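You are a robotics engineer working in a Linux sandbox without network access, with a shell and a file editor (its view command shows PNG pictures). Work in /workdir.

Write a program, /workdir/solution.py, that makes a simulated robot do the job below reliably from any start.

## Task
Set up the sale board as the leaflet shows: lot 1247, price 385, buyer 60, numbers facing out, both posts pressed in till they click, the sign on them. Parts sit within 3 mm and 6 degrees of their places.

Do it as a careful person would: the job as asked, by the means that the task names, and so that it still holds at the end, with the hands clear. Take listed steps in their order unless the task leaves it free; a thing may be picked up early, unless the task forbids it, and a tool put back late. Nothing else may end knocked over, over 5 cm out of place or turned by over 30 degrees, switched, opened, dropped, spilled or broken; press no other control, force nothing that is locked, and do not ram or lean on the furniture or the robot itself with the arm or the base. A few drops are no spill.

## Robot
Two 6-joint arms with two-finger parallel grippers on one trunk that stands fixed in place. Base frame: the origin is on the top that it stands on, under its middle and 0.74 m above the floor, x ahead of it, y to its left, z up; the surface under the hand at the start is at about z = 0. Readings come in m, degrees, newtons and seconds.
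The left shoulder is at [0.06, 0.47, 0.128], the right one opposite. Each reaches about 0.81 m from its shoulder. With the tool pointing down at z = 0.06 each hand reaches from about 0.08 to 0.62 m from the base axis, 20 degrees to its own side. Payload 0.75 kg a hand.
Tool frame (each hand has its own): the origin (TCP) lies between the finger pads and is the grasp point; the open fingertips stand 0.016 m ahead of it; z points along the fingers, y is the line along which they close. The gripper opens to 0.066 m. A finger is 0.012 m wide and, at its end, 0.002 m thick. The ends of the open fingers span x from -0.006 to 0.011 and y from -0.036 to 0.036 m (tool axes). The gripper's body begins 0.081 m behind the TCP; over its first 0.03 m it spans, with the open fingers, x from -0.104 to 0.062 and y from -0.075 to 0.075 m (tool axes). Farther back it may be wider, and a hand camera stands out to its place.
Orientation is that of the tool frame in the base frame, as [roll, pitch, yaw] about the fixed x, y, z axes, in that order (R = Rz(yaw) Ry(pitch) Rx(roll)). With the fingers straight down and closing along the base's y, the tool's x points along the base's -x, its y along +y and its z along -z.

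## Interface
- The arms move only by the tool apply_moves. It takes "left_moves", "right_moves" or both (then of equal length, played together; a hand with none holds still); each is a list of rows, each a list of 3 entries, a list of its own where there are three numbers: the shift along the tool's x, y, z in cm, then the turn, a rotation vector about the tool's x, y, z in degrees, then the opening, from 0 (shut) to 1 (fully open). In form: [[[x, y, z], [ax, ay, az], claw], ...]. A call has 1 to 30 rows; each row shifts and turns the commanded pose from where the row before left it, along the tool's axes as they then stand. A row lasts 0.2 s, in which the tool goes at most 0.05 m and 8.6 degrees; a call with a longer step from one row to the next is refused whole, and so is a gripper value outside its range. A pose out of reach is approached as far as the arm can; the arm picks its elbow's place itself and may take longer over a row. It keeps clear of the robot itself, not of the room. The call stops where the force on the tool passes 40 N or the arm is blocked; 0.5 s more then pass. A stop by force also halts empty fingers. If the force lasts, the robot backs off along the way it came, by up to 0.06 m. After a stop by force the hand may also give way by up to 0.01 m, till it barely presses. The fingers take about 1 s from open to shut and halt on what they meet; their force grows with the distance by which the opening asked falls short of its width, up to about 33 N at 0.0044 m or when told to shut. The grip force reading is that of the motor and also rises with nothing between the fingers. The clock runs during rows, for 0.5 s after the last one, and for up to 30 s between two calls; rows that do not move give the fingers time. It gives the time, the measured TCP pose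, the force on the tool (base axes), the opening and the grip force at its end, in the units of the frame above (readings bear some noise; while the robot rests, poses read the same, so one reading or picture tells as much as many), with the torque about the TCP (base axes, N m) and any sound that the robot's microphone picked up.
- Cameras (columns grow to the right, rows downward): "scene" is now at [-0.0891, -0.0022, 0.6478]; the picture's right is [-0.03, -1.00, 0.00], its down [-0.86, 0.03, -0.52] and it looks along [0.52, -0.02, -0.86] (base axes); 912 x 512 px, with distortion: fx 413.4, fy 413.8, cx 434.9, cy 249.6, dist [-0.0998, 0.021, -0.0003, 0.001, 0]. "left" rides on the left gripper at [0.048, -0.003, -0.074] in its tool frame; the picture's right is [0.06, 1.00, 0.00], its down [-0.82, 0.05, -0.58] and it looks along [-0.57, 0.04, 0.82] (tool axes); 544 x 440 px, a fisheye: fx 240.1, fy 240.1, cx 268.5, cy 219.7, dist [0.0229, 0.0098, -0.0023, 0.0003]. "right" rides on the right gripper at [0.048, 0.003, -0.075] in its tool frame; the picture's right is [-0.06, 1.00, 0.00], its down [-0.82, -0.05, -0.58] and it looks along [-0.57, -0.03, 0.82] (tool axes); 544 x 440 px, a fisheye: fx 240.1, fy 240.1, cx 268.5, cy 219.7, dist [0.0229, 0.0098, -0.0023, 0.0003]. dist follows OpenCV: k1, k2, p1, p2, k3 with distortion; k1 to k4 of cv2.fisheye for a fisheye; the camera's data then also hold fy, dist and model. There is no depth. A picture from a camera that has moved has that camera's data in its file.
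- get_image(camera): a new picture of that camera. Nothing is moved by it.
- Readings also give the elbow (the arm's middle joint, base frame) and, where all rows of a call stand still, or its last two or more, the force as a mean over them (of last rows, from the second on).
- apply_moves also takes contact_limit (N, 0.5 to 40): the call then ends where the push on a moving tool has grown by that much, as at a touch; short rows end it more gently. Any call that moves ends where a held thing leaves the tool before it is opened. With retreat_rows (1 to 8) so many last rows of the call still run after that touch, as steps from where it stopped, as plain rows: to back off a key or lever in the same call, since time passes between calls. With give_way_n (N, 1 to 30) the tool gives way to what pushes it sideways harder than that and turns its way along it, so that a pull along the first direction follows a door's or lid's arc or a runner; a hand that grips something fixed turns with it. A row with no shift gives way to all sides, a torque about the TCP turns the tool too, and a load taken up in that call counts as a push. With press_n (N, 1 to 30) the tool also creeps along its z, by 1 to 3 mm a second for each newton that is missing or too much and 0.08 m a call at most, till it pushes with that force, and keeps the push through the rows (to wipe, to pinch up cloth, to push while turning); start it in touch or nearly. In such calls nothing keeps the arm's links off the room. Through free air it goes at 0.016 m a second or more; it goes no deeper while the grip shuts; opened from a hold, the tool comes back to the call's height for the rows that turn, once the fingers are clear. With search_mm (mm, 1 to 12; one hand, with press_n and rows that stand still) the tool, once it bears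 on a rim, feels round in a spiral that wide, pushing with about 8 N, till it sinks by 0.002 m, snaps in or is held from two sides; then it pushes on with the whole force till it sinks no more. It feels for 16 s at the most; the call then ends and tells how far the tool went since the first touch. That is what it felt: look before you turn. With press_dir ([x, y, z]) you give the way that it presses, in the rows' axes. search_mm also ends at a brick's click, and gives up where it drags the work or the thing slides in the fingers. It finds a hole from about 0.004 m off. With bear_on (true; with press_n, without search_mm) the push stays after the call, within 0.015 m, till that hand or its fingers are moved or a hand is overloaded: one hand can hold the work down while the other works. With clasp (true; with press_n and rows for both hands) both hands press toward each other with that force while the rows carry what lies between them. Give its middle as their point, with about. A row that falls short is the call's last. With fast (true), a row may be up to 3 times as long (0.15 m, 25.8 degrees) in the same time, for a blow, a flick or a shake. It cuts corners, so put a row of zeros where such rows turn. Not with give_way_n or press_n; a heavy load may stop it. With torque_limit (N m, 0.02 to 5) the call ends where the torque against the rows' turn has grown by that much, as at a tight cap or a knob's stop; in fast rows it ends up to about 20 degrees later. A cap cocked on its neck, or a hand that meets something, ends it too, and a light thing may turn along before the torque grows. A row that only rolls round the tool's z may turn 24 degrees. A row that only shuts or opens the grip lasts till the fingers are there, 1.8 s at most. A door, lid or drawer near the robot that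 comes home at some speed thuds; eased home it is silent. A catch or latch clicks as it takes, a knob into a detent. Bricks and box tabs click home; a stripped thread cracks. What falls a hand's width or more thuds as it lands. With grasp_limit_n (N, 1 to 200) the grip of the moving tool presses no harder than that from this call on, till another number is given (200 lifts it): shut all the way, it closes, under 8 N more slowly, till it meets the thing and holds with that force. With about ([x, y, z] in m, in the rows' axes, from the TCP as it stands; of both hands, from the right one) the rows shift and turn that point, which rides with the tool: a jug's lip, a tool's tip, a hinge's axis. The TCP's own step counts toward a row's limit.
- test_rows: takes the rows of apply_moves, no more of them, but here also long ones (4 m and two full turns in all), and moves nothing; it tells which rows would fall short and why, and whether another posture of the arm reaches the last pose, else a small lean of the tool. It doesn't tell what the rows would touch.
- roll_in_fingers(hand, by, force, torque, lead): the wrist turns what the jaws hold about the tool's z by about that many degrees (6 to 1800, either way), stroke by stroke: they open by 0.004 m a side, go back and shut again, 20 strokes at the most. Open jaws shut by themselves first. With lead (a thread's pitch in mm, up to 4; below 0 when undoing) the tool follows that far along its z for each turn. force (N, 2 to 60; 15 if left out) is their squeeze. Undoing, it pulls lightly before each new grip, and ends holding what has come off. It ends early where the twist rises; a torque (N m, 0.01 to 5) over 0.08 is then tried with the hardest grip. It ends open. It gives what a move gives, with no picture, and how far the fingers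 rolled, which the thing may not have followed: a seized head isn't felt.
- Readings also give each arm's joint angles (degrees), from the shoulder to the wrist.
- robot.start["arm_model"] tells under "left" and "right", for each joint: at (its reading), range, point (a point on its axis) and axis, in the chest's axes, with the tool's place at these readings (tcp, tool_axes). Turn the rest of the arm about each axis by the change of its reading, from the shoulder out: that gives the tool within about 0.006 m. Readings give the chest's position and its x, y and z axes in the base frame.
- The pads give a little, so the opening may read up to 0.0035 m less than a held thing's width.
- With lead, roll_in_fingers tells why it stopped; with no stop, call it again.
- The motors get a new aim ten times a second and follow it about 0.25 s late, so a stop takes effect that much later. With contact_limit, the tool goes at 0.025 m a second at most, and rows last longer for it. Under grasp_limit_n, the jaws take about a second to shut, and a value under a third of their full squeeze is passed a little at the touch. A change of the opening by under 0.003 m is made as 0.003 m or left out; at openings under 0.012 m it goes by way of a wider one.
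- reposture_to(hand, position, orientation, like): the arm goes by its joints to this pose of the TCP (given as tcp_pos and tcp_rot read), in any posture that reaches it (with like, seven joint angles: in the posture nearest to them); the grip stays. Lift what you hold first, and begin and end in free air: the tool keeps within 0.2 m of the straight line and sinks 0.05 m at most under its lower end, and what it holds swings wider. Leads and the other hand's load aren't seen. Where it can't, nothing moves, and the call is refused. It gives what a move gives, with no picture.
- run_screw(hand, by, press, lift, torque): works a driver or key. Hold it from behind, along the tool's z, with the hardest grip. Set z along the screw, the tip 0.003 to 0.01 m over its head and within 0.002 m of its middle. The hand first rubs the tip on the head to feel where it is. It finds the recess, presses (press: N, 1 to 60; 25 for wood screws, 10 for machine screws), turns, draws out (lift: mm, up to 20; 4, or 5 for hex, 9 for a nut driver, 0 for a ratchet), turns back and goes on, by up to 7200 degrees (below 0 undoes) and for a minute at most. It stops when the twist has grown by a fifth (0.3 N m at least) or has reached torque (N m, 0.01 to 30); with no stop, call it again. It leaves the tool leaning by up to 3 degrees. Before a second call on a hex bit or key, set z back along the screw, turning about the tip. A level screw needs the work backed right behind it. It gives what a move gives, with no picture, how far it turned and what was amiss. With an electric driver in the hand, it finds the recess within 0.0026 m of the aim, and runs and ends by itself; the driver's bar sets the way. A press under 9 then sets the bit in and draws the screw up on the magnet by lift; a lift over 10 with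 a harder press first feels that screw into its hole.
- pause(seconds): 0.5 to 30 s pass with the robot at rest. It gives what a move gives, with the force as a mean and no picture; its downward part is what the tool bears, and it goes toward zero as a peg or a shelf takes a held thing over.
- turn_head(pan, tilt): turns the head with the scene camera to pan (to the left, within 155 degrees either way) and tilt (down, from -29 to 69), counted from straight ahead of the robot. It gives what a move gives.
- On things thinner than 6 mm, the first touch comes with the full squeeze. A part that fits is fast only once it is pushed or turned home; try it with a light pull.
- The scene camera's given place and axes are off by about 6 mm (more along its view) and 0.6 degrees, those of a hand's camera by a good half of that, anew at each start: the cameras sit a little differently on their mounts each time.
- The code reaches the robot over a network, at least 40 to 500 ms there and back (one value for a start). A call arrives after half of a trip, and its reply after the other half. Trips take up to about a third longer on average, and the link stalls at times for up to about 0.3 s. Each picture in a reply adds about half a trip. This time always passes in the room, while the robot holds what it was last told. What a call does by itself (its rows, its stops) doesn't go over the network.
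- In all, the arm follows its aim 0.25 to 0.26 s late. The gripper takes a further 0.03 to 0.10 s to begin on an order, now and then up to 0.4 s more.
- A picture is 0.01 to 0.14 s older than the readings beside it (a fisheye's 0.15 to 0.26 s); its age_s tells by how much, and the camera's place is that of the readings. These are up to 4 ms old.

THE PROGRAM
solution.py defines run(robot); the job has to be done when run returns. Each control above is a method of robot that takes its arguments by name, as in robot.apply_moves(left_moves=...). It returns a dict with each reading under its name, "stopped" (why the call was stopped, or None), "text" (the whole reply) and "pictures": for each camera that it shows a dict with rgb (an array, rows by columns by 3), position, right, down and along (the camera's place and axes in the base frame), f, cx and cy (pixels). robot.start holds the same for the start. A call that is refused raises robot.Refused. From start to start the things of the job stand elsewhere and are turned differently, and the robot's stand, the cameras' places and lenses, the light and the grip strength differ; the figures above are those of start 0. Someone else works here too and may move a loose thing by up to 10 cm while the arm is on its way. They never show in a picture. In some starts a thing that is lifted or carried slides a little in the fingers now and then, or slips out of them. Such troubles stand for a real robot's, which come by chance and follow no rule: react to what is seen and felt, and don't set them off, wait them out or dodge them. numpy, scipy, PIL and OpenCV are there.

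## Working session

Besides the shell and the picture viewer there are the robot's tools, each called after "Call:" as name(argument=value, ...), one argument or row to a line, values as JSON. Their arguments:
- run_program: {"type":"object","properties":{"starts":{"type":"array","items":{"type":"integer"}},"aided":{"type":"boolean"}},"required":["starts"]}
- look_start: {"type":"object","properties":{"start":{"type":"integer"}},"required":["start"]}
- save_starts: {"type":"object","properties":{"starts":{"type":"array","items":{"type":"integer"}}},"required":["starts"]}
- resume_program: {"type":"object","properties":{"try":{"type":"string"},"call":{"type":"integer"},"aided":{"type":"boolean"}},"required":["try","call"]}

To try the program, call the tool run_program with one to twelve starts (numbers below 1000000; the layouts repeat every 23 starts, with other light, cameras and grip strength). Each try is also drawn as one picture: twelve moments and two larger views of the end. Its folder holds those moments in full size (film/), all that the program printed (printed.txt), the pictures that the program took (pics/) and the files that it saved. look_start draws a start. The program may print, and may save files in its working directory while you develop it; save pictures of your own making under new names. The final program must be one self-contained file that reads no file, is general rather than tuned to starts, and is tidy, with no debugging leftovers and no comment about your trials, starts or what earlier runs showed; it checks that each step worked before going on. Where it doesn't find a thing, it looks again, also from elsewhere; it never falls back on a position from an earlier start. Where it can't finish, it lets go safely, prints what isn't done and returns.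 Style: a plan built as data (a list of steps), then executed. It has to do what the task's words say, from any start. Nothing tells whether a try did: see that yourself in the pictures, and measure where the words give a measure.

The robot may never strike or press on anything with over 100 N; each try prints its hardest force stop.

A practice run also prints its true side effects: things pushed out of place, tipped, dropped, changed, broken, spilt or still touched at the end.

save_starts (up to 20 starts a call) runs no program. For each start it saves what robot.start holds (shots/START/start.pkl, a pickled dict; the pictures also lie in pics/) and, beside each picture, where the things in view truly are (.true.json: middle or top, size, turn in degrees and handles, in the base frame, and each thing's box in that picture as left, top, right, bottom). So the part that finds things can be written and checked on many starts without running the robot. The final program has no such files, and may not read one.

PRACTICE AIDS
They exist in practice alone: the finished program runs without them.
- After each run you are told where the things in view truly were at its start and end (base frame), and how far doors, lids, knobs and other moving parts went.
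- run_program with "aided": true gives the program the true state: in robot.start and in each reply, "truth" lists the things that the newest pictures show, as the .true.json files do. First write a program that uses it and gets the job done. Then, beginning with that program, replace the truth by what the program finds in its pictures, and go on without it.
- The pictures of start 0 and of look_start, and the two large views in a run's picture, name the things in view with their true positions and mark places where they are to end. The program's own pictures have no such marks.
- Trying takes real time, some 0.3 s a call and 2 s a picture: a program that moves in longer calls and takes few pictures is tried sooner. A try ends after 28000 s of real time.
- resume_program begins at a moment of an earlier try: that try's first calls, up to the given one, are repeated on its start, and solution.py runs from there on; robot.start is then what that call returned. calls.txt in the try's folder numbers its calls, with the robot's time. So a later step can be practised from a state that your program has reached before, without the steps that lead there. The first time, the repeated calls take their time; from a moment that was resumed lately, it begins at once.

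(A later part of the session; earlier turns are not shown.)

Call:
run_program(
  starts=[1],
  aided=true,
)

```text
start 1: the program crashed; ended at 65 s after 38 calls; force stops 0; side effects: board post1 is still touched; picture: runs/007_start1/film.png
truly, at the start (base frame, m): stepped board middle [0.321, -0.013, 0.066], turned -90.0 degrees; figure three block middle [0.253, 0.274, 0.028], turned -29.0 degrees; figure one block middle [0.152, 0.142, 0.028], turned -42.0 degrees; figure zero block middle [0.277, 0.356, 0.028], turned 20.0 degrees; figure seven block middle [0.1, 0.001, 0.028], turned -78.0 degrees; figure five block middle [0.12, 0.28, 0.028], turned -156.0 degrees; figure four block middle [0.144, -0.303, 0.028], turned -159.0 degrees; figure six block middle [0.261, -0.457, 0.028], turned 153.0 degrees; figure eight block middle [0.154, -0.055, 0.028], turned -24.0 degrees; figure two block middle [0.284, -0.255, 0.028], turned 22.0 degrees; red sign middle [0.549, 0.183, 0.025], turned 106.0 degrees; brass post middle [0.394, -0.236, 0.052], turned -108.0 degrees; brass post middle [0.376, -0.289, 0.052], turned -108.0 degrees; post holder middle [0.385, -0.262, 0.012], turned -108.0 degrees; figure nine block middle [0.305, 0.273, 0.028], turned -87.0 degrees; leaflet middle [0.579, -0.371, 0.133], turned -102.0 degrees
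truly, at the end (base frame, m): stepped board middle [0.321, -0.013, 0.066], turned -90.0 degrees; figure three block middle [0.253, 0.274, 0.028], turned -29.0 degrees; figure one block middle [0.152, 0.142, 0.028], turned -42.0 degrees; figure zero block middle [0.277, 0.356, 0.028], turned 20.0 degrees; figure seven block middle [0.1, 0.001, 0.028], turned -78.0 degrees; figure five block middle [0.12, 0.28, 0.028], turned -156.0 degrees; figure four block middle [0.144, -0.303, 0.028], turned -159.0 degrees; figure six block middle [0.261, -0.457, 0.028], turned 153.0 degrees; figure eight block middle [0.154, -0.055, 0.028], turned -24.0 degrees; figure two block middle [0.285, -0.254, 0.028], turned 22.0 degrees; red sign middle [0.549, 0.183, 0.025], turned 106.0 degrees; brass post middle [0.392, -0.239, 0.052], turned -110.0 degrees; brass post middle [0.373, -0.291, 0.164], turned -108.0 degrees; post holder middle [0.382, -0.265, 0.012], turned -110.0 degrees; leaflet middle [0.579, -0.371, 0.133], turned -102.0 degrees; figure nine block middle [0.305, 0.273, 0.028], turned -87.0 degrees
052] err mm [ 1.3  1.8 -9.4] rot [-1.1  0.6 -0.2] F [6.1, 9.5, 6.7] w 0.0168 25.3 None 
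 right t 35.1 cmd [ 0.2994 -0.0651  0.3052] err mm [  1.7   2.  -11.8] rot [-1.5  0.7 -0.2] F [-2.1, -3.1, -4.6] w 0.0168 26.3 None 
 left t 41.8 cmd [0.25 0.45 0.3 ] err mm [-0.7 -0.6 -5.7] rot [-0.2  1.2 -0.4] F [0.7, -1.1, -5.0] w 0.066 0.1 None 
 right t 44.5 cmd [ 0.2847 -0.2553  0.2044] err mm [ 2.1  2.7 -5.7] rot [-1.   1.   0.3] F [6.9, 6.5, 3.6] w 0.0168 25.9 None 
 right t 46.4 cmd [ 0.2864 -0.2545  0.0741] err mm [-0.1 -0.5 -1.2] rot [-0.4  0.1  0. ] F [0.9, 1.4, 4.8] w 0.0168 26.4 None 
put right t 48.4 cmd [ 0.2867 -0.2544  0.053 ] err mm [-1.  -1.1 -0.3] rot [-0.4  0.2 -0. ] F [0.6, 1.4, 5.5] w 0.0168 26.4 None 
open right t 50.4 cmd [ 0.2867 -0.2544  0.053 ] err mm [-1.  -1.1 -0.3] rot [-0.4  0.2 -0. ] F [-1.0, -1.0, 0.1] w 0.0329 0.0 None 
 right t 52.8 cmd [ 0.2847 -0.2553  0.2044] err mm [ -1.6  -1.7 -11.7] rot [-1.4  1.3  0.3] F [0.1, 1.0, -6.1] w 0.0329 0.1 None 
 right t 54.8 cmd [ 0.3767 -0.2914  0.2048] err mm [-3.  -0.  -6.7] rot [-0.7  0.8  0.5] F [-8.9, -4.8, -5.7] w 0.0398 0.0 None 
 right t 56.6 cmd [ 0.3777 -0.291   0.1297] err mm [-0.4  0.1 -0.9] rot [-0.4  0.5  0.4] F [1.1, 1.6, 5.5] w 0.0398 0.0 None 
 right t 59.2 cmd [ 0.3784 -0.2909  0.0795] err mm [-0.6 -0.7 -1.6] rot [-0.5  0.4 -0. ] F [1.4, 0.4, 5.5] w 0.0398 0.0 None 
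shut right t 61.0 cmd [ 0.3784 -0.2909  0.0795] err mm [-0.7 -0.1 -2.5] rot [-0.3  0.3 -0. ] F [3.0, 2.4, 5.6] w 0.013 26.6 None 
lift right t 64.0 cmd [ 0.3767 -0.2914  0.2048] err mm [ -1.9  -0.7 -15.2] rot [-1.1  2.   0.3] F [0.7, 0.0, -7.5] w 0.013 25.8 None 
Traceback (most recent call last):
  File "solution.py", line 88, in run
    c,R=fetch('right',.376,-.289,-18,.075,.6,'post'); view('right','post',(0,90),.32); back('right',c,R,.075,.5)
                                                      ~~~~^^^^^^^^^^^^^^^^^^^^^^^^^^^
  File "solution.py", line 83, in view
    s.goj(h,*T(h,[.3,-.06*sg,z],down(yaw)),still=2)
             ~^^^^^^^^^^^^^^^^^^^^^^^^^^^^
  File "solution.py", line 65, in T
    def T(h,p,R): return fk(h,ik(h,np.array(p),R)-OFF[h]-np.radians([0,.4,.4,0,0,0]))
                              ~~~~~~~~~~~~~~~~~~~^~~~~~~
TypeError: unsupported operand type(s) for -: 'NoneType' and 'float'
```

```bash
cd /workdir; ls -la . dev runs runs/007_start1 runs/007_start1/pics
```

```text
.:
total 40
drwxr-xr-x  7 agent agent 4096 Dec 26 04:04 .
drwxr-xr-x 22 root  root  4096 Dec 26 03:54 ..
drwxr-xr-x  2 agent agent 4096 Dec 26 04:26 dev
drwxr-xr-x  2 agent agent 4096 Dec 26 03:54 pics
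drwxr-xr-x  8 agent agent 4096 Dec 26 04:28 runs
drwxr-xr-x 25 agent agent 4096 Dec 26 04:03 shots
-rw-r--r--  1 agent agent 6129 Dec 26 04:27 solution.py
drwxr-xr-x  3 agent agent 4096 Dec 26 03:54 start0

dev:
total 252440
drwxr-xr-x 2 agent agent     4096 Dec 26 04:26 .
drwxr-xr-x 7 agent agent     4096 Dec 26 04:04 ..
-rw-r--r-- 1 agent agent     7298 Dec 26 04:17 fitlib.py
-rw-r--r-- 1 agent agent     3167 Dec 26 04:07 kin.py
-rw-r--r-- 1 agent agent  2637459 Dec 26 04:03 m0.png
-rw-r--r-- 1 agent agent  2471748 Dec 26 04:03 m1.png
-rw-r--r-- 1 agent agent  2638178 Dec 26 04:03 m2.png
-rw-r--r-- 1 agent agent  2632027 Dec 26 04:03 m3.png
-rw-r--r-- 1 agent agent  2568409 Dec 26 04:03 m4.png
-rw-r--r-- 1 agent agent  2040260 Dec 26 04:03 m5.png
-rw-r--r-- 1 agent agent      447 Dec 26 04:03 mont.py
-rw-r--r-- 1 agent agent     3462 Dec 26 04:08 probe_base.py
-rw-r--r-- 1 agent agent     1279 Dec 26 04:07 reach.py
-rw-r--r-- 1 agent agent     1217 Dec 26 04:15 t1.py
-rw-r--r-- 1 agent agent     1441 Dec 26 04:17 t2.py
-rw-r--r-- 1 agent agent     1380 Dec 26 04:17 t3.py
-rw-r--r-- 1 agent agent     2214 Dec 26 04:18 t4.py
-rw-r--r-- 1 agent agent     1297 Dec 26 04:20 t5.py
-rw-r--r-- 1 agent agent     1523 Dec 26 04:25 t6.py
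-rw-r--r-- 1 agent agent     2803 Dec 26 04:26 t7.py
-rw-r--r-- 1 agent agent   757449 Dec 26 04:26 v.png
-rw-r--r-- 1 agent agent   918503 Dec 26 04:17 v45.png
-rw-r--r-- 1 agent agent   929507 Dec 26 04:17 v57.png
-rw-r--r-- 1 agent agent 80271375 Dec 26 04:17 views.pkl
-rw-r--r-- 1 agent agent 80271409 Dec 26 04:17 views2.pkl
-rw-r--r-- 1 agent agent 80271409 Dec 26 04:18 views3.pkl
-rw-r--r-- 1 agent agent     1072 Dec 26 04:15 vis.py

runs:
total 32
drwxr-xr-x 8 agent agent 4096 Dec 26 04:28 .
drwxr-xr-x 7 agent agent 4096 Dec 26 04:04 ..
drwxr-xr-x 3 agent agent 4096 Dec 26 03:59 002_start1
drwxr-xr-x 4 agent agent 4096 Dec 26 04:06 004_start0
drwxr-xr-x 4 agent agent 4096 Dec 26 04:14 005_start1
drwxr-xr-x 4 agent agent 4096 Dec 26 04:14 005_start2
drwxr-xr-x 4 agent agent 4096 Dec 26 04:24 006_start1
drwxr-xr-x 4 agent agent 4096 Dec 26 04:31 007_start1

runs/007_start1:
total 1352
drwxr-xr-x 4 agent agent    4096 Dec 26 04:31 .
drwxr-xr-x 8 agent agent    4096 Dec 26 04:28 ..
-rw-r--r-- 1 agent agent     796 Jan  1  1970 calls.txt
drwxr-xr-x 2 agent agent    4096 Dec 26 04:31 film
-rw-r--r-- 1 agent agent 1351481 Jan  1  1970 film.png
drwxr-xr-x 2 agent agent    4096 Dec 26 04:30 pics
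-rw-r--r-- 1 agent agent    3668 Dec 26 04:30 printed.txt
-rw-r--r-- 1 agent agent    6129 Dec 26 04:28 solution.py

runs/007_start1/pics:
total 5588
drwxr-xr-x 2 agent agent   4096 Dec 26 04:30 .
drwxr-xr-x 4 agent agent   4096 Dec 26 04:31 ..
-rw-r--r-- 1 agent agent    272 Jan  1  1970 000_left.json
-rw-r--r-- 1 agent agent 300644 Jan  1  1970 000_left.png
-rw-r--r-- 1 agent agent    274 Jan  1  1970 000_right.json
-rw-r--r-- 1 agent agent 317051 Jan  1  1970 000_right.png
-rw-r--r-- 1 agent agent    274 Jan  1  1970 000_scene.json
-rw-r--r-- 1 agent agent 769805 Jan  1  1970 000_scene.png
-rw-r--r-- 1 agent agent    273 Jan  1  1970 008_right.json
-rw-r--r-- 1 agent agent 297426 Jan  1  1970 008_right.png
-rw-r--r-- 1 agent agent    271 Jan  1  1970 011_right.json
-rw-r--r-- 1 agent agent 293126 Jan  1  1970 011_right.png
-rw-r--r-- 1 agent agent    272 Jan  1  1970 013_right.json
-rw-r--r-- 1 agent agent 293282 Jan  1  1970 013_right.png
-rw-r--r-- 1 agent agent    270 Jan  1  1970 016_right.json
-rw-r--r-- 1 agent agent 310585 Jan  1  1970 016_right.png
-rw-r--r-- 1 agent agent    273 Jan  1  1970 020_left.json
-rw-r--r-- 1 agent agent 297977 Jan  1  1970 020_left.png
-rw-r--r-- 1 agent agent    275 Jan  1  1970 021_right.json
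-rw-r--r-- 1 agent agent 303614 Jan  1  1970 021_right.png
-rw-r--r-- 1 agent agent    273 Jan  1  1970 023_left.json
-rw-r--r-- 1 agent agent 302293 Jan  1  1970 023_left.png
-rw-r--r-- 1 agent agent    275 Jan  1  1970 024_right.json
-rw-r--r-- 1 agent agent 323407 Jan  1  1970 024_right.png
-rw-r--r-- 1 agent agent    273 Jan  1  1970 027_left.json
-rw-r--r-- 1 agent agent 295439 Jan  1  1970 027_left.png
-rw-r--r-- 1 agent agent    274 Jan  1  1970 028_right.json
-rw-r--r-- 1 agent agent 311028 Jan  1  1970 028_right.png
-rw-r--r-- 1 agent agent    276 Jan  1  1970 040_right.json
-rw-r--r-- 1 agent agent 309020 Jan  1  1970 040_right.png
-rw-r--r-- 1 agent agent    275 Jan  1  1970 042_right.json
-rw-r--r-- 1 agent agent 297469 Jan  1  1970 042_right.png
-rw-r--r-- 1 agent agent    275 Jan  1  1970 045_right.json
-rw-r--r-- 1 agent agent 290758 Jan  1  1970 045_right.png
-rw-r--r-- 1 agent agent    275 Jan  1  1970 047_right.json
-rw-r--r-- 1 agent agent 303804 Jan  1  1970 047_right.png
```

```bash
cd /workdir; cat dev/kin.py dev/vis.py dev/fitlib.py dev/probe_base.py solution.py
```

```text
import numpy as np, pickle
from scipy.spatial.transform import Rotation as Rot
def rpy(r): return Rot.from_euler('xyz',r,degrees=True).as_matrix()
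def rv(v): return Rot.from_rotvec(v).as_matrix()
def fk_model(m,q):
    p=np.array(m['tcp']); R=np.array(m['tool_axes']).T
    for j in range(6,-1,-1):
        a=np.array(m['axis'][j]); 
        if not a.any(): continue
        a=a/np.linalg.norm(a); c=np.array(m['point'][j])
        Q=rv(a*np.radians(q[j]-m['at'][j])); p=c+Q@(p-c); R=Q@R
    return p,R
if __name__=='__main__':
    np.set_printoptions(precision=4,suppress=True)
    for i in (0,1,5,11):
        s=pickle.load(open(f'shots/{i}/start.pkl','rb'))
        for h in ('left','right'):
            m=s['arm_model'][h]
            p,R=fk_model(m,[0]*7)
            print(i,h,p,R.ravel(), s['chest position'])
            pts=[];ax=[]
            for j in range(7):
                c=np.array(m['point'][j]);a=np.array(m['axis'][j])
                for k in range(j-1,-1,-1):
                    ak=np.array(m['axis'][k])
                    if not ak.any(): continue
                    Q=rv(ak/np.linalg.norm(ak)*np.radians(-m['at'][k])); c=np.array(m['point'][k])+Q@(c-np.array(m['point'][k])); a=Q@a
                if i==0: print('   ',j,c,a)
    L=pickle.load(open('runs/004_start0/log.pkl','rb')); s=pickle.load(open(f'shots/0/start.pkl','rb'))
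    for tag,h,p,R,r in L:
        if p is None: continue
        pp,RR=fk_model(s['arm_model'][h],r[h+'_joint angles'])
        print(tag,(pp+[0,0,.128]-r[h+'_tcp_pos'])*1000,Rot.from_matrix(RR@rpy(r[h+'_tcp_rot']).T).as_rotvec(degrees=True), r[h+'_joint angles'])
def Rz(a): c,s=np.cos(a),np.sin(a); return np.array([[c,-s,0],[s,c,0],[0,0,1.]])
def Ry(a): c,s=np.cos(a),np.sin(a); return np.array([[c,0,s],[0,1.,0],[-s,0,c]])
def Rx(a): c,s=np.cos(a),np.sin(a); return np.array([[1.,0,0],[0,c,-s],[0,s,c]])
SH={'left':np.array([.06,.47,.128]),'right':np.array([.06,-.47,.128])}
LU=np.hypot(.0595,.3); AU=np.arctan2(.0595,.3)
LO=np.radians([-175,-104,2,-175,-105,-175]); HI=np.radians([175,70,178,175,126,175])
def ik(h,p,R):
    w=np.array(p)-0.2*R[:,2]-SH[h]
    q0=np.arctan2(w[1],w[0]); r=np.hypot(w[0],w[1]); d=np.linalg.norm(w)
    c=(d*d-LU*LU-.09)/(2*LU*.3)
    if abs(c)>1: return None
    e=np.arccos(c)
    q1=np.arctan2(r,w[2])-np.arctan2(.3*np.sin(e),LU+.3*np.cos(e))-AU
    q2=e+AU
    M=(Rz(q0)@Ry(q1+q2)).T@R
    q4=np.arccos(np.clip(M[2,2],-1,1)); q3=np.arctan2(M[1,2],M[0,2]); q5=np.arctan2(M[2,1],-M[2,0])
    return np.array([q0,q1,q2,q3,q4,q5])
def fk(h,q):
    R1=Rz(q[0])@Ry(q[1]); e=SH[h]+R1@[.0595,0,.3]; R2=R1@Ry(q[2]); w=e+.3*R2[:,2]
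    R=R2@Rz(q[3])@Ry(q[4])@Rz(q[5]); return w+.2*R[:,2],R
def down(yaw,pitch=0): return Rz(np.radians(yaw))@np.diag([-1.,1,-1])@Ry(np.radians(pitch))
def ok(h,p,R,m=np.radians(3)):
    q=ik(h,p,R); return q is not None and (q>LO+m).all() and (q<HI-m).all() and q[2]>np.radians(22)
def truth(i):
    import json
    th={}
    for c in ['scene','left','right']:
        for t in json.load(open(f'/workdir/shots/{i}/pics/000_{c}.true.json'))['things']:
            th[t['name']+('' if t['name']!='brass post' else str(t['centre']))]=t
    return th
import numpy as np, cv2, pickle
from kin import *
class Cam:
    def __init__(s,pic):
        s.rgb=pic['rgb']; s.p=np.array(pic['position'],float)
        R=np.array([pic['right'],pic['down'],pic['along']]).T; u,_,v=np.linalg.svd(R); s.R=u@v
        s.f=np.array([pic['f'],pic['fy']]); s.c=np.array([pic['cx'],pic['cy']]); s.k=np.array(pic['dist']); s.fish=pic['model']=='fisheye'
    def lens(s,P):
        if s.fish:
            r=np.hypot(P[...,0],P[...,1])+1e-12; t=np.arctan2(r,P[...,2]); t2=t*t
            d=t*(1+t2*(s.k[0]+t2*(s.k[1]+t2*(s.k[2]+t2*s.k[3]))))
            return P[...,:2]*(d/r)[...,None]*s.f+s.c
        x,y=P[...,0]/P[...,2],P[...,1]/P[...,2]; r2=x*x+y*y; k=s.k
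        g=1+r2*(k[0]+r2*(k[1]+r2*k[4]))
        return np.stack([x*g+2*k[2]*x*y+k[3]*(r2+2*x*x),y*g+k[2]*(r2+2*y*y)+2*k[3]*x*y],-1)*s.f+s.c
    def proj(s,P): return s.lens((np.asarray(P)-s.p)@s.R)
def draw(im,uv,col,k,off=(0,0)):
    q=((uv-off+.5)*k-.5)*16
    cv2.polylines(im,[np.round(q).astype(np.int32)],False,col,1,cv2.LINE_AA,4)
def line(a,b,n=12): return np.linspace(a,b,n)
import numpy as np, cv2, pickle
from scipy.spatial import ConvexHull
from scipy.spatial.transform import Rotation
from vis import *
PAINT=dict(mat=(108,140,118),wood=(190,145,100),white=(225,225,225),yellow=(230,195,70),blue=(60,110,180),red=(140,55,60),brass=(170,120,30),pine=(215,180,135),robot=(45,45,45))
def pose(p=(0,0,0),R=np.eye(3)):
    T=np.eye(4); T[:3,:3]=R; T[:3,3]=p; return T
def inv(T): return pose(-T[:3,:3].T@T[:3,3],T[:3,:3].T)
def app(T,P): return np.asarray(P)@T[:3,:3].T+T[:3,3]
def twist(d): return pose(d[:3],Rotation.from_rotvec(d[3:6]).as_matrix())
def untwist(T): return np.r_[T[:3,3],Rotation.from_matrix(T[:3,:3]).as_rotvec()]
def unit(v): return v/(np.linalg.norm(v,axis=-1,keepdims=True)+1e-12)
def box(x0,x1,y0,y1,z0,z1): return np.array([[x,y,z] for x in(x0,x1) for y in(y0,y1) for z in(z0,z1)])
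def ring(x,y,z,r,n=16):
    a=np.arange(n)*2*np.pi/n; return np.c_[x+r*np.cos(a),y+r*np.sin(a),np.full(n,z)]
class Shape:
    def __init__(s,solids,rims=()):
        s.V=np.vstack([v for v,_ in solids]+list(rims)); s.solids=[]; E=[]; base=0
        for v,paint in solids:
            h=ConvexHull(v); eq=np.round(h.equations,7)+0.
            planes=np.unique(eq,axis=0); s.solids.append((planes,paint))
            for f,tri in enumerate(h.simplices):
                for k,g in enumerate(h.neighbors[f]):
                    if g>f and eq[f,:3]@eq[g,:3]<.9999:
                        i,j=np.delete(tri,k); E.append([base+i,base+j,*eq[f,:3],*eq[g,:3],0])
            base+=len(v)
        for v in rims:
            for k in range(len(v)): E.append([base+k,base+(k+1)%len(v),0,0,1,0,0,1,1])
            base+=len(v)
        E=np.array(E); s.I=E[:,0].astype(int); s.J=E[:,1].astype(int); s.N1=E[:,2:5]; s.N2=E[:,5:8]; s.rim=E[:,8]>0
def cast(o,D,bodies):
    n=len(D); depth=np.full(n,np.inf); col=np.tile(np.array(PAINT['mat'],float),(n,1)); who=np.full(n,-1); pid=np.zeros(n,int)
    for b,(sh,T) in enumerate(bodies):
        ol=app(inv(T),o); Dl=D@T[:3,:3]
        for planes,paint in sh.solids:
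            den=Dl@planes[:,:3].T; t=-(planes[:,:3]@ol+planes[:,3])/np.where(np.abs(den)<1e-9,1e-9,den)
            tin=np.where(den<0,t,-np.inf); f=tin.argmax(1); t0=tin.max(1); t1=np.where(den>=0,t,np.inf).min(1)
            m=(t0<t1)&(t0>0)&(t0<depth)
            up=(planes[f[m],:3]@T[2,:3])
            depth[m]=t0[m]; who[m]=b; col[m]=np.outer(.62+.38*np.clip(up,-.5,1),PAINT[paint]); pid[m]=list(PAINT).index(paint)
    return depth,who,col,pid
def samples(cam,bodies,step=4.,side=2.):
    sh,T=bodies[0]; o=app(inv(T),cam.p); A,B=sh.V[sh.I],sh.V[sh.J]; v=o-A
    f1,f2=(sh.N1*v).sum(1)>0,(sh.N2*v).sum(1)>0
    use=(f1^f2)|(f1&f2&(sh.rim|((sh.N1*sh.N2).sum(1)<.8)))
    px=np.linalg.norm(np.cross(unit(v),unit(o-B)),axis=1)*cam.f[0]
    cnt=np.where(use,np.maximum(np.round(px/step),1),0).astype(int)
    e=np.repeat(np.arange(len(A)),cnt); t=(np.arange(len(e))-np.repeat(np.cumsum(cnt)-cnt,cnt)+.5)/cnt[e]
    X=A[e]+(B-A)[e]*t[:,None]; W=app(T,X); ray=W-cam.p; dist=np.linalg.norm(ray,axis=1); ray/=dist[:,None]
    tan=unit((B-A)[e]@T[:3,:3].T); n3=unit(np.cross(ray,tan))
    uv=cam.proj(W); tu=unit(cam.proj(W+tan*1e-4)-uv); nu=np.c_[-tu[:,1],tu[:,0]]
    nu*=np.sign(((cam.proj(W+n3*1e-4)-uv)*nu).sum(1))[:,None]
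    D=np.vstack([ray,unit(ray+n3*side/cam.f[0]),unit(ray-n3*side/cam.f[0])])
    depth,who,col,pid=[a.reshape(3,len(e),*a.shape[1:]) for a in cast(cam.p,D,bodies)]
    hidden=(depth[0]<dist-.0015)|(((who[1:]>0)&(depth[1:]<dist)).any(0))
    a,b=col[1].copy(),col[2].copy(); rim=sh.rim[e]
    inward=(np.cross(T[:3,2],tan)*n3).sum(1)>0
    hidden|=rim&(depth[1:]<dist-.012).any(0)
    a[rim]=np.outer(np.where(inward[rim],.6,1),PAINT['wood']); b[rim]=np.outer(np.where(inward[rim],1,.6),PAINT['wood'])
    g=unit(unit(a)+unit(b)); d=a-b; lum=(d*g).sum(1)[:,None]*g; chroma=(unit(a)-unit(b))*150
    w=unit(lum*.4+chroma*1.5)
    h,wd=cam.rgb.shape[:2]
    keep=~hidden&(np.linalg.norm(d,axis=1)>25)&(uv>4).all(1)&(uv<[wd-5,h-5]).all(1)&((ray@cam.R[:,2])>(.45 if cam.fish else .2))
    return dict(e=e[keep],t=t[keep],X=X[keep],uv=uv[keep],n=nu[keep],w=w[keep],rim=rim[keep])
def measure(cam,S,reach):
    if not hasattr(cam,'soft'): cam.soft=cv2.GaussianBlur(cam.rgb.astype(np.float32),(0,0),.7)
    d=np.arange(-reach-1,reach+1.01,.5); n=S['n']; tu=np.c_[-n[:,1],n[:,0]]
    P=0
    for a in(-1.3,0,1.3):
        q=((S['uv']+a*tu)[:,None]+d[None,:,None]*n[:,None]).astype(np.float32)
        P=P+cv2.remap(cam.soft,q[...,0],q[...,1],cv2.INTER_LINEAR,borderMode=cv2.BORDER_REPLICATE)/3
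    G=P[:,2:]-P[:,:-2]; g=(G*S['w'][:,None]).sum(2); d=d[1:-1]
    peak=(g[:,1:-1]>=g[:,:-2])&(g[:,1:-1]>g[:,2:])
    sc=np.where(peak,np.minimum(g[:,1:-1],25)*np.exp(-.5*(d[1:-1]/(reach*.8))**2),0)
    k=sc.argmax(1)+1; r=np.arange(len(k)); y0,y1,y2=g[r,k-1],g[r,k],g[r,k+1]
    off=d[k]+.25*np.clip((y0-y2)/np.minimum(y0-2*y1+y2,-1e-6),-1,1)
    wt=np.clip((y1-2)/10,0,1)*(sc.max(1)>0)
    return S['uv']+off[:,None]*n,wt
def refine(cam,bodies,sig,reaches=(8,5,3,2,2),scale=None):
    """pose of bodies[0] free, prior sig about start"""
    sh,T0=bodies[0]; d=np.zeros(6); sig=np.array(sig)
    for reach in reaches:
        S=samples(cam,[(sh,T0@twist(d))]+bodies[1:]); 
        if len(S['X'])<10: return T0,0,None
        q,wt=measure(cam,S,reach)
        res=lambda d:((cam.proj(app(T0@twist(d),S['X']))-q)*S['n']).sum(1)
        r=res(d); J=np.stack([(res(d+1e-5*x)-r)/1e-5 for x in np.eye(6)],1); dd=np.zeros(6); c=max(.6,reach*.3)
        for it in range(6):
            W=wt/(1+((r+J@dd)/c)**2)**2
            H=(J.T*W)@J+np.diag(1/sig**2); dd=-np.linalg.solve(H,(J.T*W)@r+d/sig**2)
        d=d+dd
    r=res(d); S.update(q=q,wt=wt,r=r)
    return T0@twist(d),np.mean((wt>.15)&(np.abs(r)<1)),S
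def grads(cam,s):
    im=cv2.GaussianBlur(cam.rgb.astype(np.float32),(0,0),s)
    return np.dstack([cv2.Sobel(im,-1,1,0),cv2.Sobel(im,-1,0,1)])*(s/8)
def score(G,S,uv):
    h,w=G.shape[:2]; i=np.clip(np.round(uv[...,1]).astype(int),0,h-1); j=np.clip(np.round(uv[...,0]).astype(int),0,w-1)
    k=np.c_[S['w']*S['n'][:,:1],S['w']*S['n'][:,1:]].astype(np.float32)
    return np.tanh((G[i,j]*k).sum(-1)/12).mean(-1)
G0=dict(y1=-.044,y2=.012,h0=.02,h1=.058,h2=.096,px=.125,pitch=.05,pw=.021,pd=.01,py0=-.08,py1=-.024,py2=.032,lx0=-.149,lx1=-.057,ly0=-.085,ly1=-.029,ly2=.027,lt=.011,lh=.036,hx=.12,hy=.083,hr=.0075,W=.155,D=.1)
def board_parts(g):
    Y=[-g['D'],g['y1'],g['y2'],g['D']]; sol=[];rims=[]
    for r,paint in enumerate(('blue','yellow','white')):
        H=g[f'h{r}']; y=g[f'py{r}']
        sol+=[(box(-g['W'],g['W'],Y[r],Y[r+1],0,H),'wood'),(box(g['lx0'],g['lx1'],g[f'ly{r}'],g[f'ly{r}']+g['lt'],H,H+g['lh']),paint)]
        for j in range(r+2):
            x=g['px']-g['pitch']*j; a,b=g['pw'],g['pd']
            rims.append(np.array([[x-a,y-b,H],[x+a,y-b,H],[x+a,y+b,H],[x-a,y+b,H]]))
    rims+=[ring(s*g['hx'],g['hy'],g['h2'],g['hr'],12) for s in(-1,1)]
    return sol,rims
def show(cam,S,k=2):
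    im=cv2.resize(cam.rgb[:,:,::-1],None,fx=k,fy=k,interpolation=cv2.INTER_CUBIC)
    if S is not None:
        for uv,n,r,w in zip(S['uv'],S['n'],S.get('r',0*S['t']),S.get('wt',0*S['t']+1)):
            cv2.circle(im,tuple(np.round(((uv+.5)*k-.5)*16).astype(int)),14,(0,255,0) if abs(r)<1 and w>.15 else (0,0,255),-1,cv2.LINE_AA,4)
    return im
import numpy as np, pickle, time
from scipy.spatial.transform import Rotation as Rot
def rpy(r): return Rot.from_euler('xyz',r,degrees=True).as_matrix()
def rv(v): return Rot.from_rotvec(v).as_matrix()
def Rz(a): c,s=np.cos(a),np.sin(a); return np.array([[c,-s,0],[s,c,0],[0,0,1.]])
def Ry(a): c,s=np.cos(a),np.sin(a); return np.array([[c,0,s],[0,1.,0],[-s,0,c]])
def Rx(a): c,s=np.cos(a),np.sin(a); return np.array([[1.,0,0],[0,c,-s],[0,s,c]])
SH={'left':np.array([.06,.47,.128]),'right':np.array([.06,-.47,.128])}
LU=np.hypot(.0595,.3); AU=np.arctan2(.0595,.3)
LO=np.radians([-175,-104,2,-175,-105,-175]); HI=np.radians([175,70,178,175,126,175])
def ik(h,p,R):
    w=np.array(p)-0.2*R[:,2]-SH[h]
    q0=np.arctan2(w[1],w[0]); r=np.hypot(w[0],w[1]); d=np.linalg.norm(w)
    c=(d*d-LU*LU-.09)/(2*LU*.3)
    if abs(c)>1: return None
    e=np.arccos(c)
    q1=np.arctan2(r,w[2])-np.arctan2(.3*np.sin(e),LU+.3*np.cos(e))-AU
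    q2=e+AU
    M=(Rz(q0)@Ry(q1+q2)).T@R
    q4=np.arccos(np.clip(M[2,2],-1,1)); q3=np.arctan2(M[1,2],M[0,2]); q5=np.arctan2(M[2,1],-M[2,0])
    return np.array([q0,q1,q2,q3,q4,q5])
def fk(h,q):
    R1=Rz(q[0])@Ry(q[1]); e=SH[h]+R1@[.0595,0,.3]; R2=R1@Ry(q[2]); w=e+.3*R2[:,2]
    R=R2@Rz(q[3])@Ry(q[4])@Rz(q[5]); return w+.2*R[:,2],R
def down(yaw,pitch=0): return Rz(np.radians(yaw))@np.diag([-1.,1,-1])@Ry(np.radians(pitch))
def ok(h,p,R,m=np.radians(3)):
    q=ik(h,p,R); return q is not None and (q>LO+m).all() and (q<HI-m).all() and q[2]>np.radians(22)
LOG=[]
class P:
    def __init__(s,robot):
        s.robot=robot; st=robot.start; s.last=st
        s.cmd={h:[np.array(st[h+'_tcp_pos']),rpy(st[h+'_tcp_rot']),1.0] for h in('left','right')}
        LOG.append(('start',None,None,None,st))
    def path(s,h,pts,claw=None,tag='',still=0,**kw):
        p0,R0,c0=s.cmd[h]; claw=c0 if claw is None else claw
        rows=[]
        for p,R in pts:
            rows.append([list(R0.T@(p-p0)*100),list(Rot.from_matrix(R0.T@R).as_rotvec(degrees=True)),claw]); p0,R0=p,R
        rows+=[[[0,0,0],[0,0,0],claw]]*still
        for k in range(0,len(rows),30):
            r=s.robot.apply_moves(**{h+'_moves':rows[k:k+30]},**kw)
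        s.cmd[h]=[p0,R0,claw]; s.last=r
        e=np.array(r[h+'_tcp_pos'])-p0
        er=Rot.from_matrix(rpy(r[h+'_tcp_rot'])@R0.T).as_rotvec(degrees=True)
        print(tag,h,'t',r['t'],'cmd',np.round(p0,4),'err mm',np.round(e*1000,1),'rot',np.round(er,1),'F',r[h+'_wrist_force'],'w',r[h+'_gripper_width'],r[h+'_grasp_force'],r['stopped'],r.get('sound',''))
        LOG.append((tag,h,p0,R0,r))
        return r
    def go(s,h,p,R,claw=None,step=0.035,**kw):
        p0,R0,c0=s.cmd[h]; p=np.array(p,float)
        v=Rot.from_matrix(R0.T@R).as_rotvec(degrees=True)
        n=int(max(1,np.ceil(np.linalg.norm(p-p0)/step),np.ceil(np.linalg.norm(v)/8)))
        return s.path(h,[(p0+(p-p0)*k/n,R0@Rot.from_rotvec(v*k/n,degrees=True).as_matrix()) for k in range(1,n+1)],claw,**kw)
    def goj(s,h,p,R,claw=None,**kw):
        p0,R0,c0=s.cmd[h]; qa=ik(h,p0,R0); qb=ik(h,p,R)
        for n in range(1,200):
            pts=[fk(h,qa+(qb-qa)*k/n) for k in range(n+1)]
            if all(np.linalg.norm(a[0]-b[0])<.045 and Rot.from_matrix(a[1].T@b[1]).magnitude()<np.radians(8.3) for a,b in zip(pts,pts[1:])): break
        return s.path(h,pts[1:],claw,**kw)
    def pic(s,c,tag=''):
        r=s.robot.get_image(camera=c); LOG.append(('pic'+tag,c,None,s.last,r)); return r
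    def save(s): pickle.dump(LOG,open('log.pkl','wb'))
import numpy as np, pickle, time
from scipy.spatial.transform import Rotation as Rot
def rpy(r): return Rot.from_euler('xyz',r,degrees=True).as_matrix()
def rv(v): return Rot.from_rotvec(v).as_matrix()
def Rz(a): c,s=np.cos(a),np.sin(a); return np.array([[c,-s,0],[s,c,0],[0,0,1.]])
def Ry(a): c,s=np.cos(a),np.sin(a); return np.array([[c,0,s],[0,1.,0],[-s,0,c]])
def Rx(a): c,s=np.cos(a),np.sin(a); return np.array([[1.,0,0],[0,c,-s],[0,s,c]])
SH={'left':np.array([.06,.47,.128]),'right':np.array([.06,-.47,.128])}
LU=np.hypot(.0595,.3); AU=np.arctan2(.0595,.3)
LO=np.radians([-175,-104,2,-175,-105,-175]); HI=np.radians([175,70,178,175,126,175])
def ik(h,p,R):
    w=np.array(p)-0.2*R[:,2]-SH[h]
    q0=np.arctan2(w[1],w[0]); r=np.hypot(w[0],w[1]); d=np.linalg.norm(w)
    c=(d*d-LU*LU-.09)/(2*LU*.3)
    if abs(c)>1: return None
    e=np.arccos(c)
    q1=np.arctan2(r,w[2])-np.arctan2(.3*np.sin(e),LU+.3*np.cos(e))-AU
    q2=e+AU
    M=(Rz(q0)@Ry(q1+q2)).T@R
    q4=np.arccos(np.clip(M[2,2],-1,1)); q3=np.arctan2(M[1,2],M[0,2]); q5=np.arctan2(M[2,1],-M[2,0])
    return np.array([q0,q1,q2,q3,q4,q5])
def fk(h,q):
    R1=Rz(q[0])@Ry(q[1]); e=SH[h]+R1@[.0595,0,.3]; R2=R1@Ry(q[2]); w=e+.3*R2[:,2]
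    R=R2@Rz(q[3])@Ry(q[4])@Rz(q[5]); return w+.2*R[:,2],R
def down(yaw,pitch=0): return Rz(np.radians(yaw))@np.diag([-1.,1,-1])@Ry(np.radians(pitch))
def ok(h,p,R,m=np.radians(3)):
    q=ik(h,p,R); return q is not None and (q>LO+m).all() and (q<HI-m).all() and q[2]>np.radians(22)
LOG=[]
class P:
    def __init__(s,robot):
        s.robot=robot; st=robot.start; s.last=st
        s.cmd={h:[np.array(st[h+'_tcp_pos']),rpy(st[h+'_tcp_rot']),1.0] for h in('left','right')}
        LOG.append(('start',None,None,None,st))
    def path(s,h,pts,claw=None,tag='',still=0,**kw):
        p0,R0,c0=s.cmd[h]; claw=c0 if claw is None else claw
        rows=[]
        for p,R in pts:
            rows.append([list(R0.T@(p-p0)*100),list(Rot.from_matrix(R0.T@R).as_rotvec(degrees=True)),claw]); p0,R0=p,R
        rows+=[[[0,0,0],[0,0,0],claw]]*still
        for k in range(0,len(rows),30):
            r=s.robot.apply_moves(**{h+'_moves':rows[k:k+30]},**kw)
        s.cmd[h]=[p0,R0,claw]; s.last=r
        e=np.array(r[h+'_tcp_pos'])-p0
        er=Rot.from_matrix(rpy(r[h+'_tcp_rot'])@R0.T).as_rotvec(degrees=True)
        print(tag,h,'t',r['t'],'cmd',np.round(p0,4),'err mm',np.round(e*1000,1),'rot',np.round(er,1),'F',r[h+'_wrist_force'],'w',r[h+'_gripper_width'],r[h+'_grasp_force'],r['stopped'],r.get('sound',''))
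        LOG.append((tag,h,p0,R0,r))
        return r
    def go(s,h,p,R,claw=None,step=0.035,**kw):
        p0,R0,c0=s.cmd[h]; p=np.array(p,float)
        v=Rot.from_matrix(R0.T@R).as_rotvec(degrees=True)
        n=int(max(1,np.ceil(np.linalg.norm(p-p0)/step),np.ceil(np.linalg.norm(v)/8)))
        return s.path(h,[(p0+(p-p0)*k/n,R0@Rot.from_rotvec(v*k/n,degrees=True).as_matrix()) for k in range(1,n+1)],claw,**kw)
    def goj(s,h,p,R,claw=None,**kw):
        p0,R0,c0=s.cmd[h]; qa=ik(h,p0,R0); qb=ik(h,p,R)
        for n in range(1,200):
            pts=[fk(h,qa+(qb-qa)*k/n) for k in range(n+1)]
            if all(np.linalg.norm(a[0]-b[0])<.045 and Rot.from_matrix(a[1].T@b[1]).magnitude()<np.radians(8.3) for a,b in zip(pts,pts[1:])): break
        return s.path(h,pts[1:],claw,**kw)
    def pic(s,c,tag=''):
        r=s.robot.get_image(camera=c); LOG.append(('pic'+tag,c,None,s.last,r)); return r
    def save(s): pickle.dump(LOG,open('log.pkl','wb'))
OFF={'right':np.radians([0.65,0.03,-0.02,-1.13,-1.02,2.01]),'left':np.radians([-0.27,0.32,0.11,2.47,0.95,-2.13])}
def run(robot):
    s=P(robot)
    def T(h,p,R): return fk(h,ik(h,np.array(p),R)-OFF[h]-np.radians([0,.4,.4,0,0,0]))
    def sync(h,p,R):
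        robot.reposture_to(hand=h,position=list(p),orientation=list(Rot.from_matrix(R).as_euler('xyz',degrees=True))); s.cmd[h][:2]=[np.array(p),R]
    for h,p in (('left',[.25,.45,.3]),('right',[.25,-.45,.3])):
        s.goj(h,np.array(p),down(0)); sync(h,p,down(0))
    def fetch(h,x,y,yaw,z,op,tag):
        R=down(yaw); c=np.array([x,y,0])-R@[.003,0,0]
        s.goj(h,*T(h,c+[0,0,.2],R),claw=op); s.go(h,*T(h,c+[0,0,z+.05],R),still=2); s.pic(h,tag+'hover')
        s.go(h,*T(h,c+[0,0,z],R),step=.012,still=2); s.pic(h,tag+'down')
        r=s.path(h,[],claw=0,still=1,tag='shut'); s.pic(h,tag+'shut')
        s.go(h,*T(h,c+[0,0,.2],R),step=.02,still=2,tag='lift'); s.pic(h,tag+'lift')
        return c,R
    def back(h,c,R,z,op):
        s.goj(h,*T(h,c+[0,0,.2],R)); s.go(h,*T(h,c+[0,0,z+.02],R),still=1); r=s.go(h,*T(h,c+[0,0,z-.001],R),step=.005,still=1,tag='put')
        s.path(h,[],claw=op,still=1,tag='open'); s.go(h,*T(h,c+[0,0,.2],R),step=.02)
    def view(h,tag,yaws,z=.3):
        o='left' if h=='right' else 'right'; sg=1 if o=='left' else -1
        for k,yaw in enumerate(yaws):
            s.goj(h,*T(h,[.3,-.06*sg,z],down(yaw)),still=2)
            if k==0: s.goj(o,*T(o,[.3,.05*sg,.245],down(-90*sg,-75)),still=2,claw=1)
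            s.pic(o,tag); s.pic(h,tag+'own')
        s.goj(o,np.array([.25,.45*sg,.3]),down(0))
    c,R=fetch('right',.284,-.255,22,.05,.6,'block'); view('right','block',(0,45,90)); back('right',c,R,.05,.5)
    c,R=fetch('right',.376,-.289,-18,.075,.6,'post'); view('right','post',(0,90),.32); back('right',c,R,.075,.5)
    s.goj('right',np.array([.25,-.45,.3]),down(0))
    R=down(-74,0); c=np.array([.549,.183,0])
    s.save()
    s.goj('left',*T('left',c+[-.01,.035,.12],R),claw=.6,still=2); s.pic('left','signhover')
    s.go('left',*T('left',c+[-.01,.035,.043],R),step=.012,still=2); s.path('left',[],claw=0,still=1,tag='shut'); s.pic('left','signshut')
    s.go('left',*T('left',c+[-.01,.035,.12],R),step=.02,still=2); s.pic('left','signlift')
    s.go('left',*T('left',[.45,.3,.25],R),step=.02,still=2); s.pic('left','signlift'); s.pic('scene','sign')
    s.goj('left',*T('left',[.3,.12,.34],down(-90)),still=2); s.pic('left','signlift')
    s.goj('right',*T('right',[.3,-.14,.24],down(90,-75)),still=2,claw=1); s.pic('right','sign'); s.pic('scene','sign')
    s.goj('right',*T('right',[.3,-.09,.245],down(90,-85)),still=2,claw=1); s.pic('right','sign')
    s.save()
```

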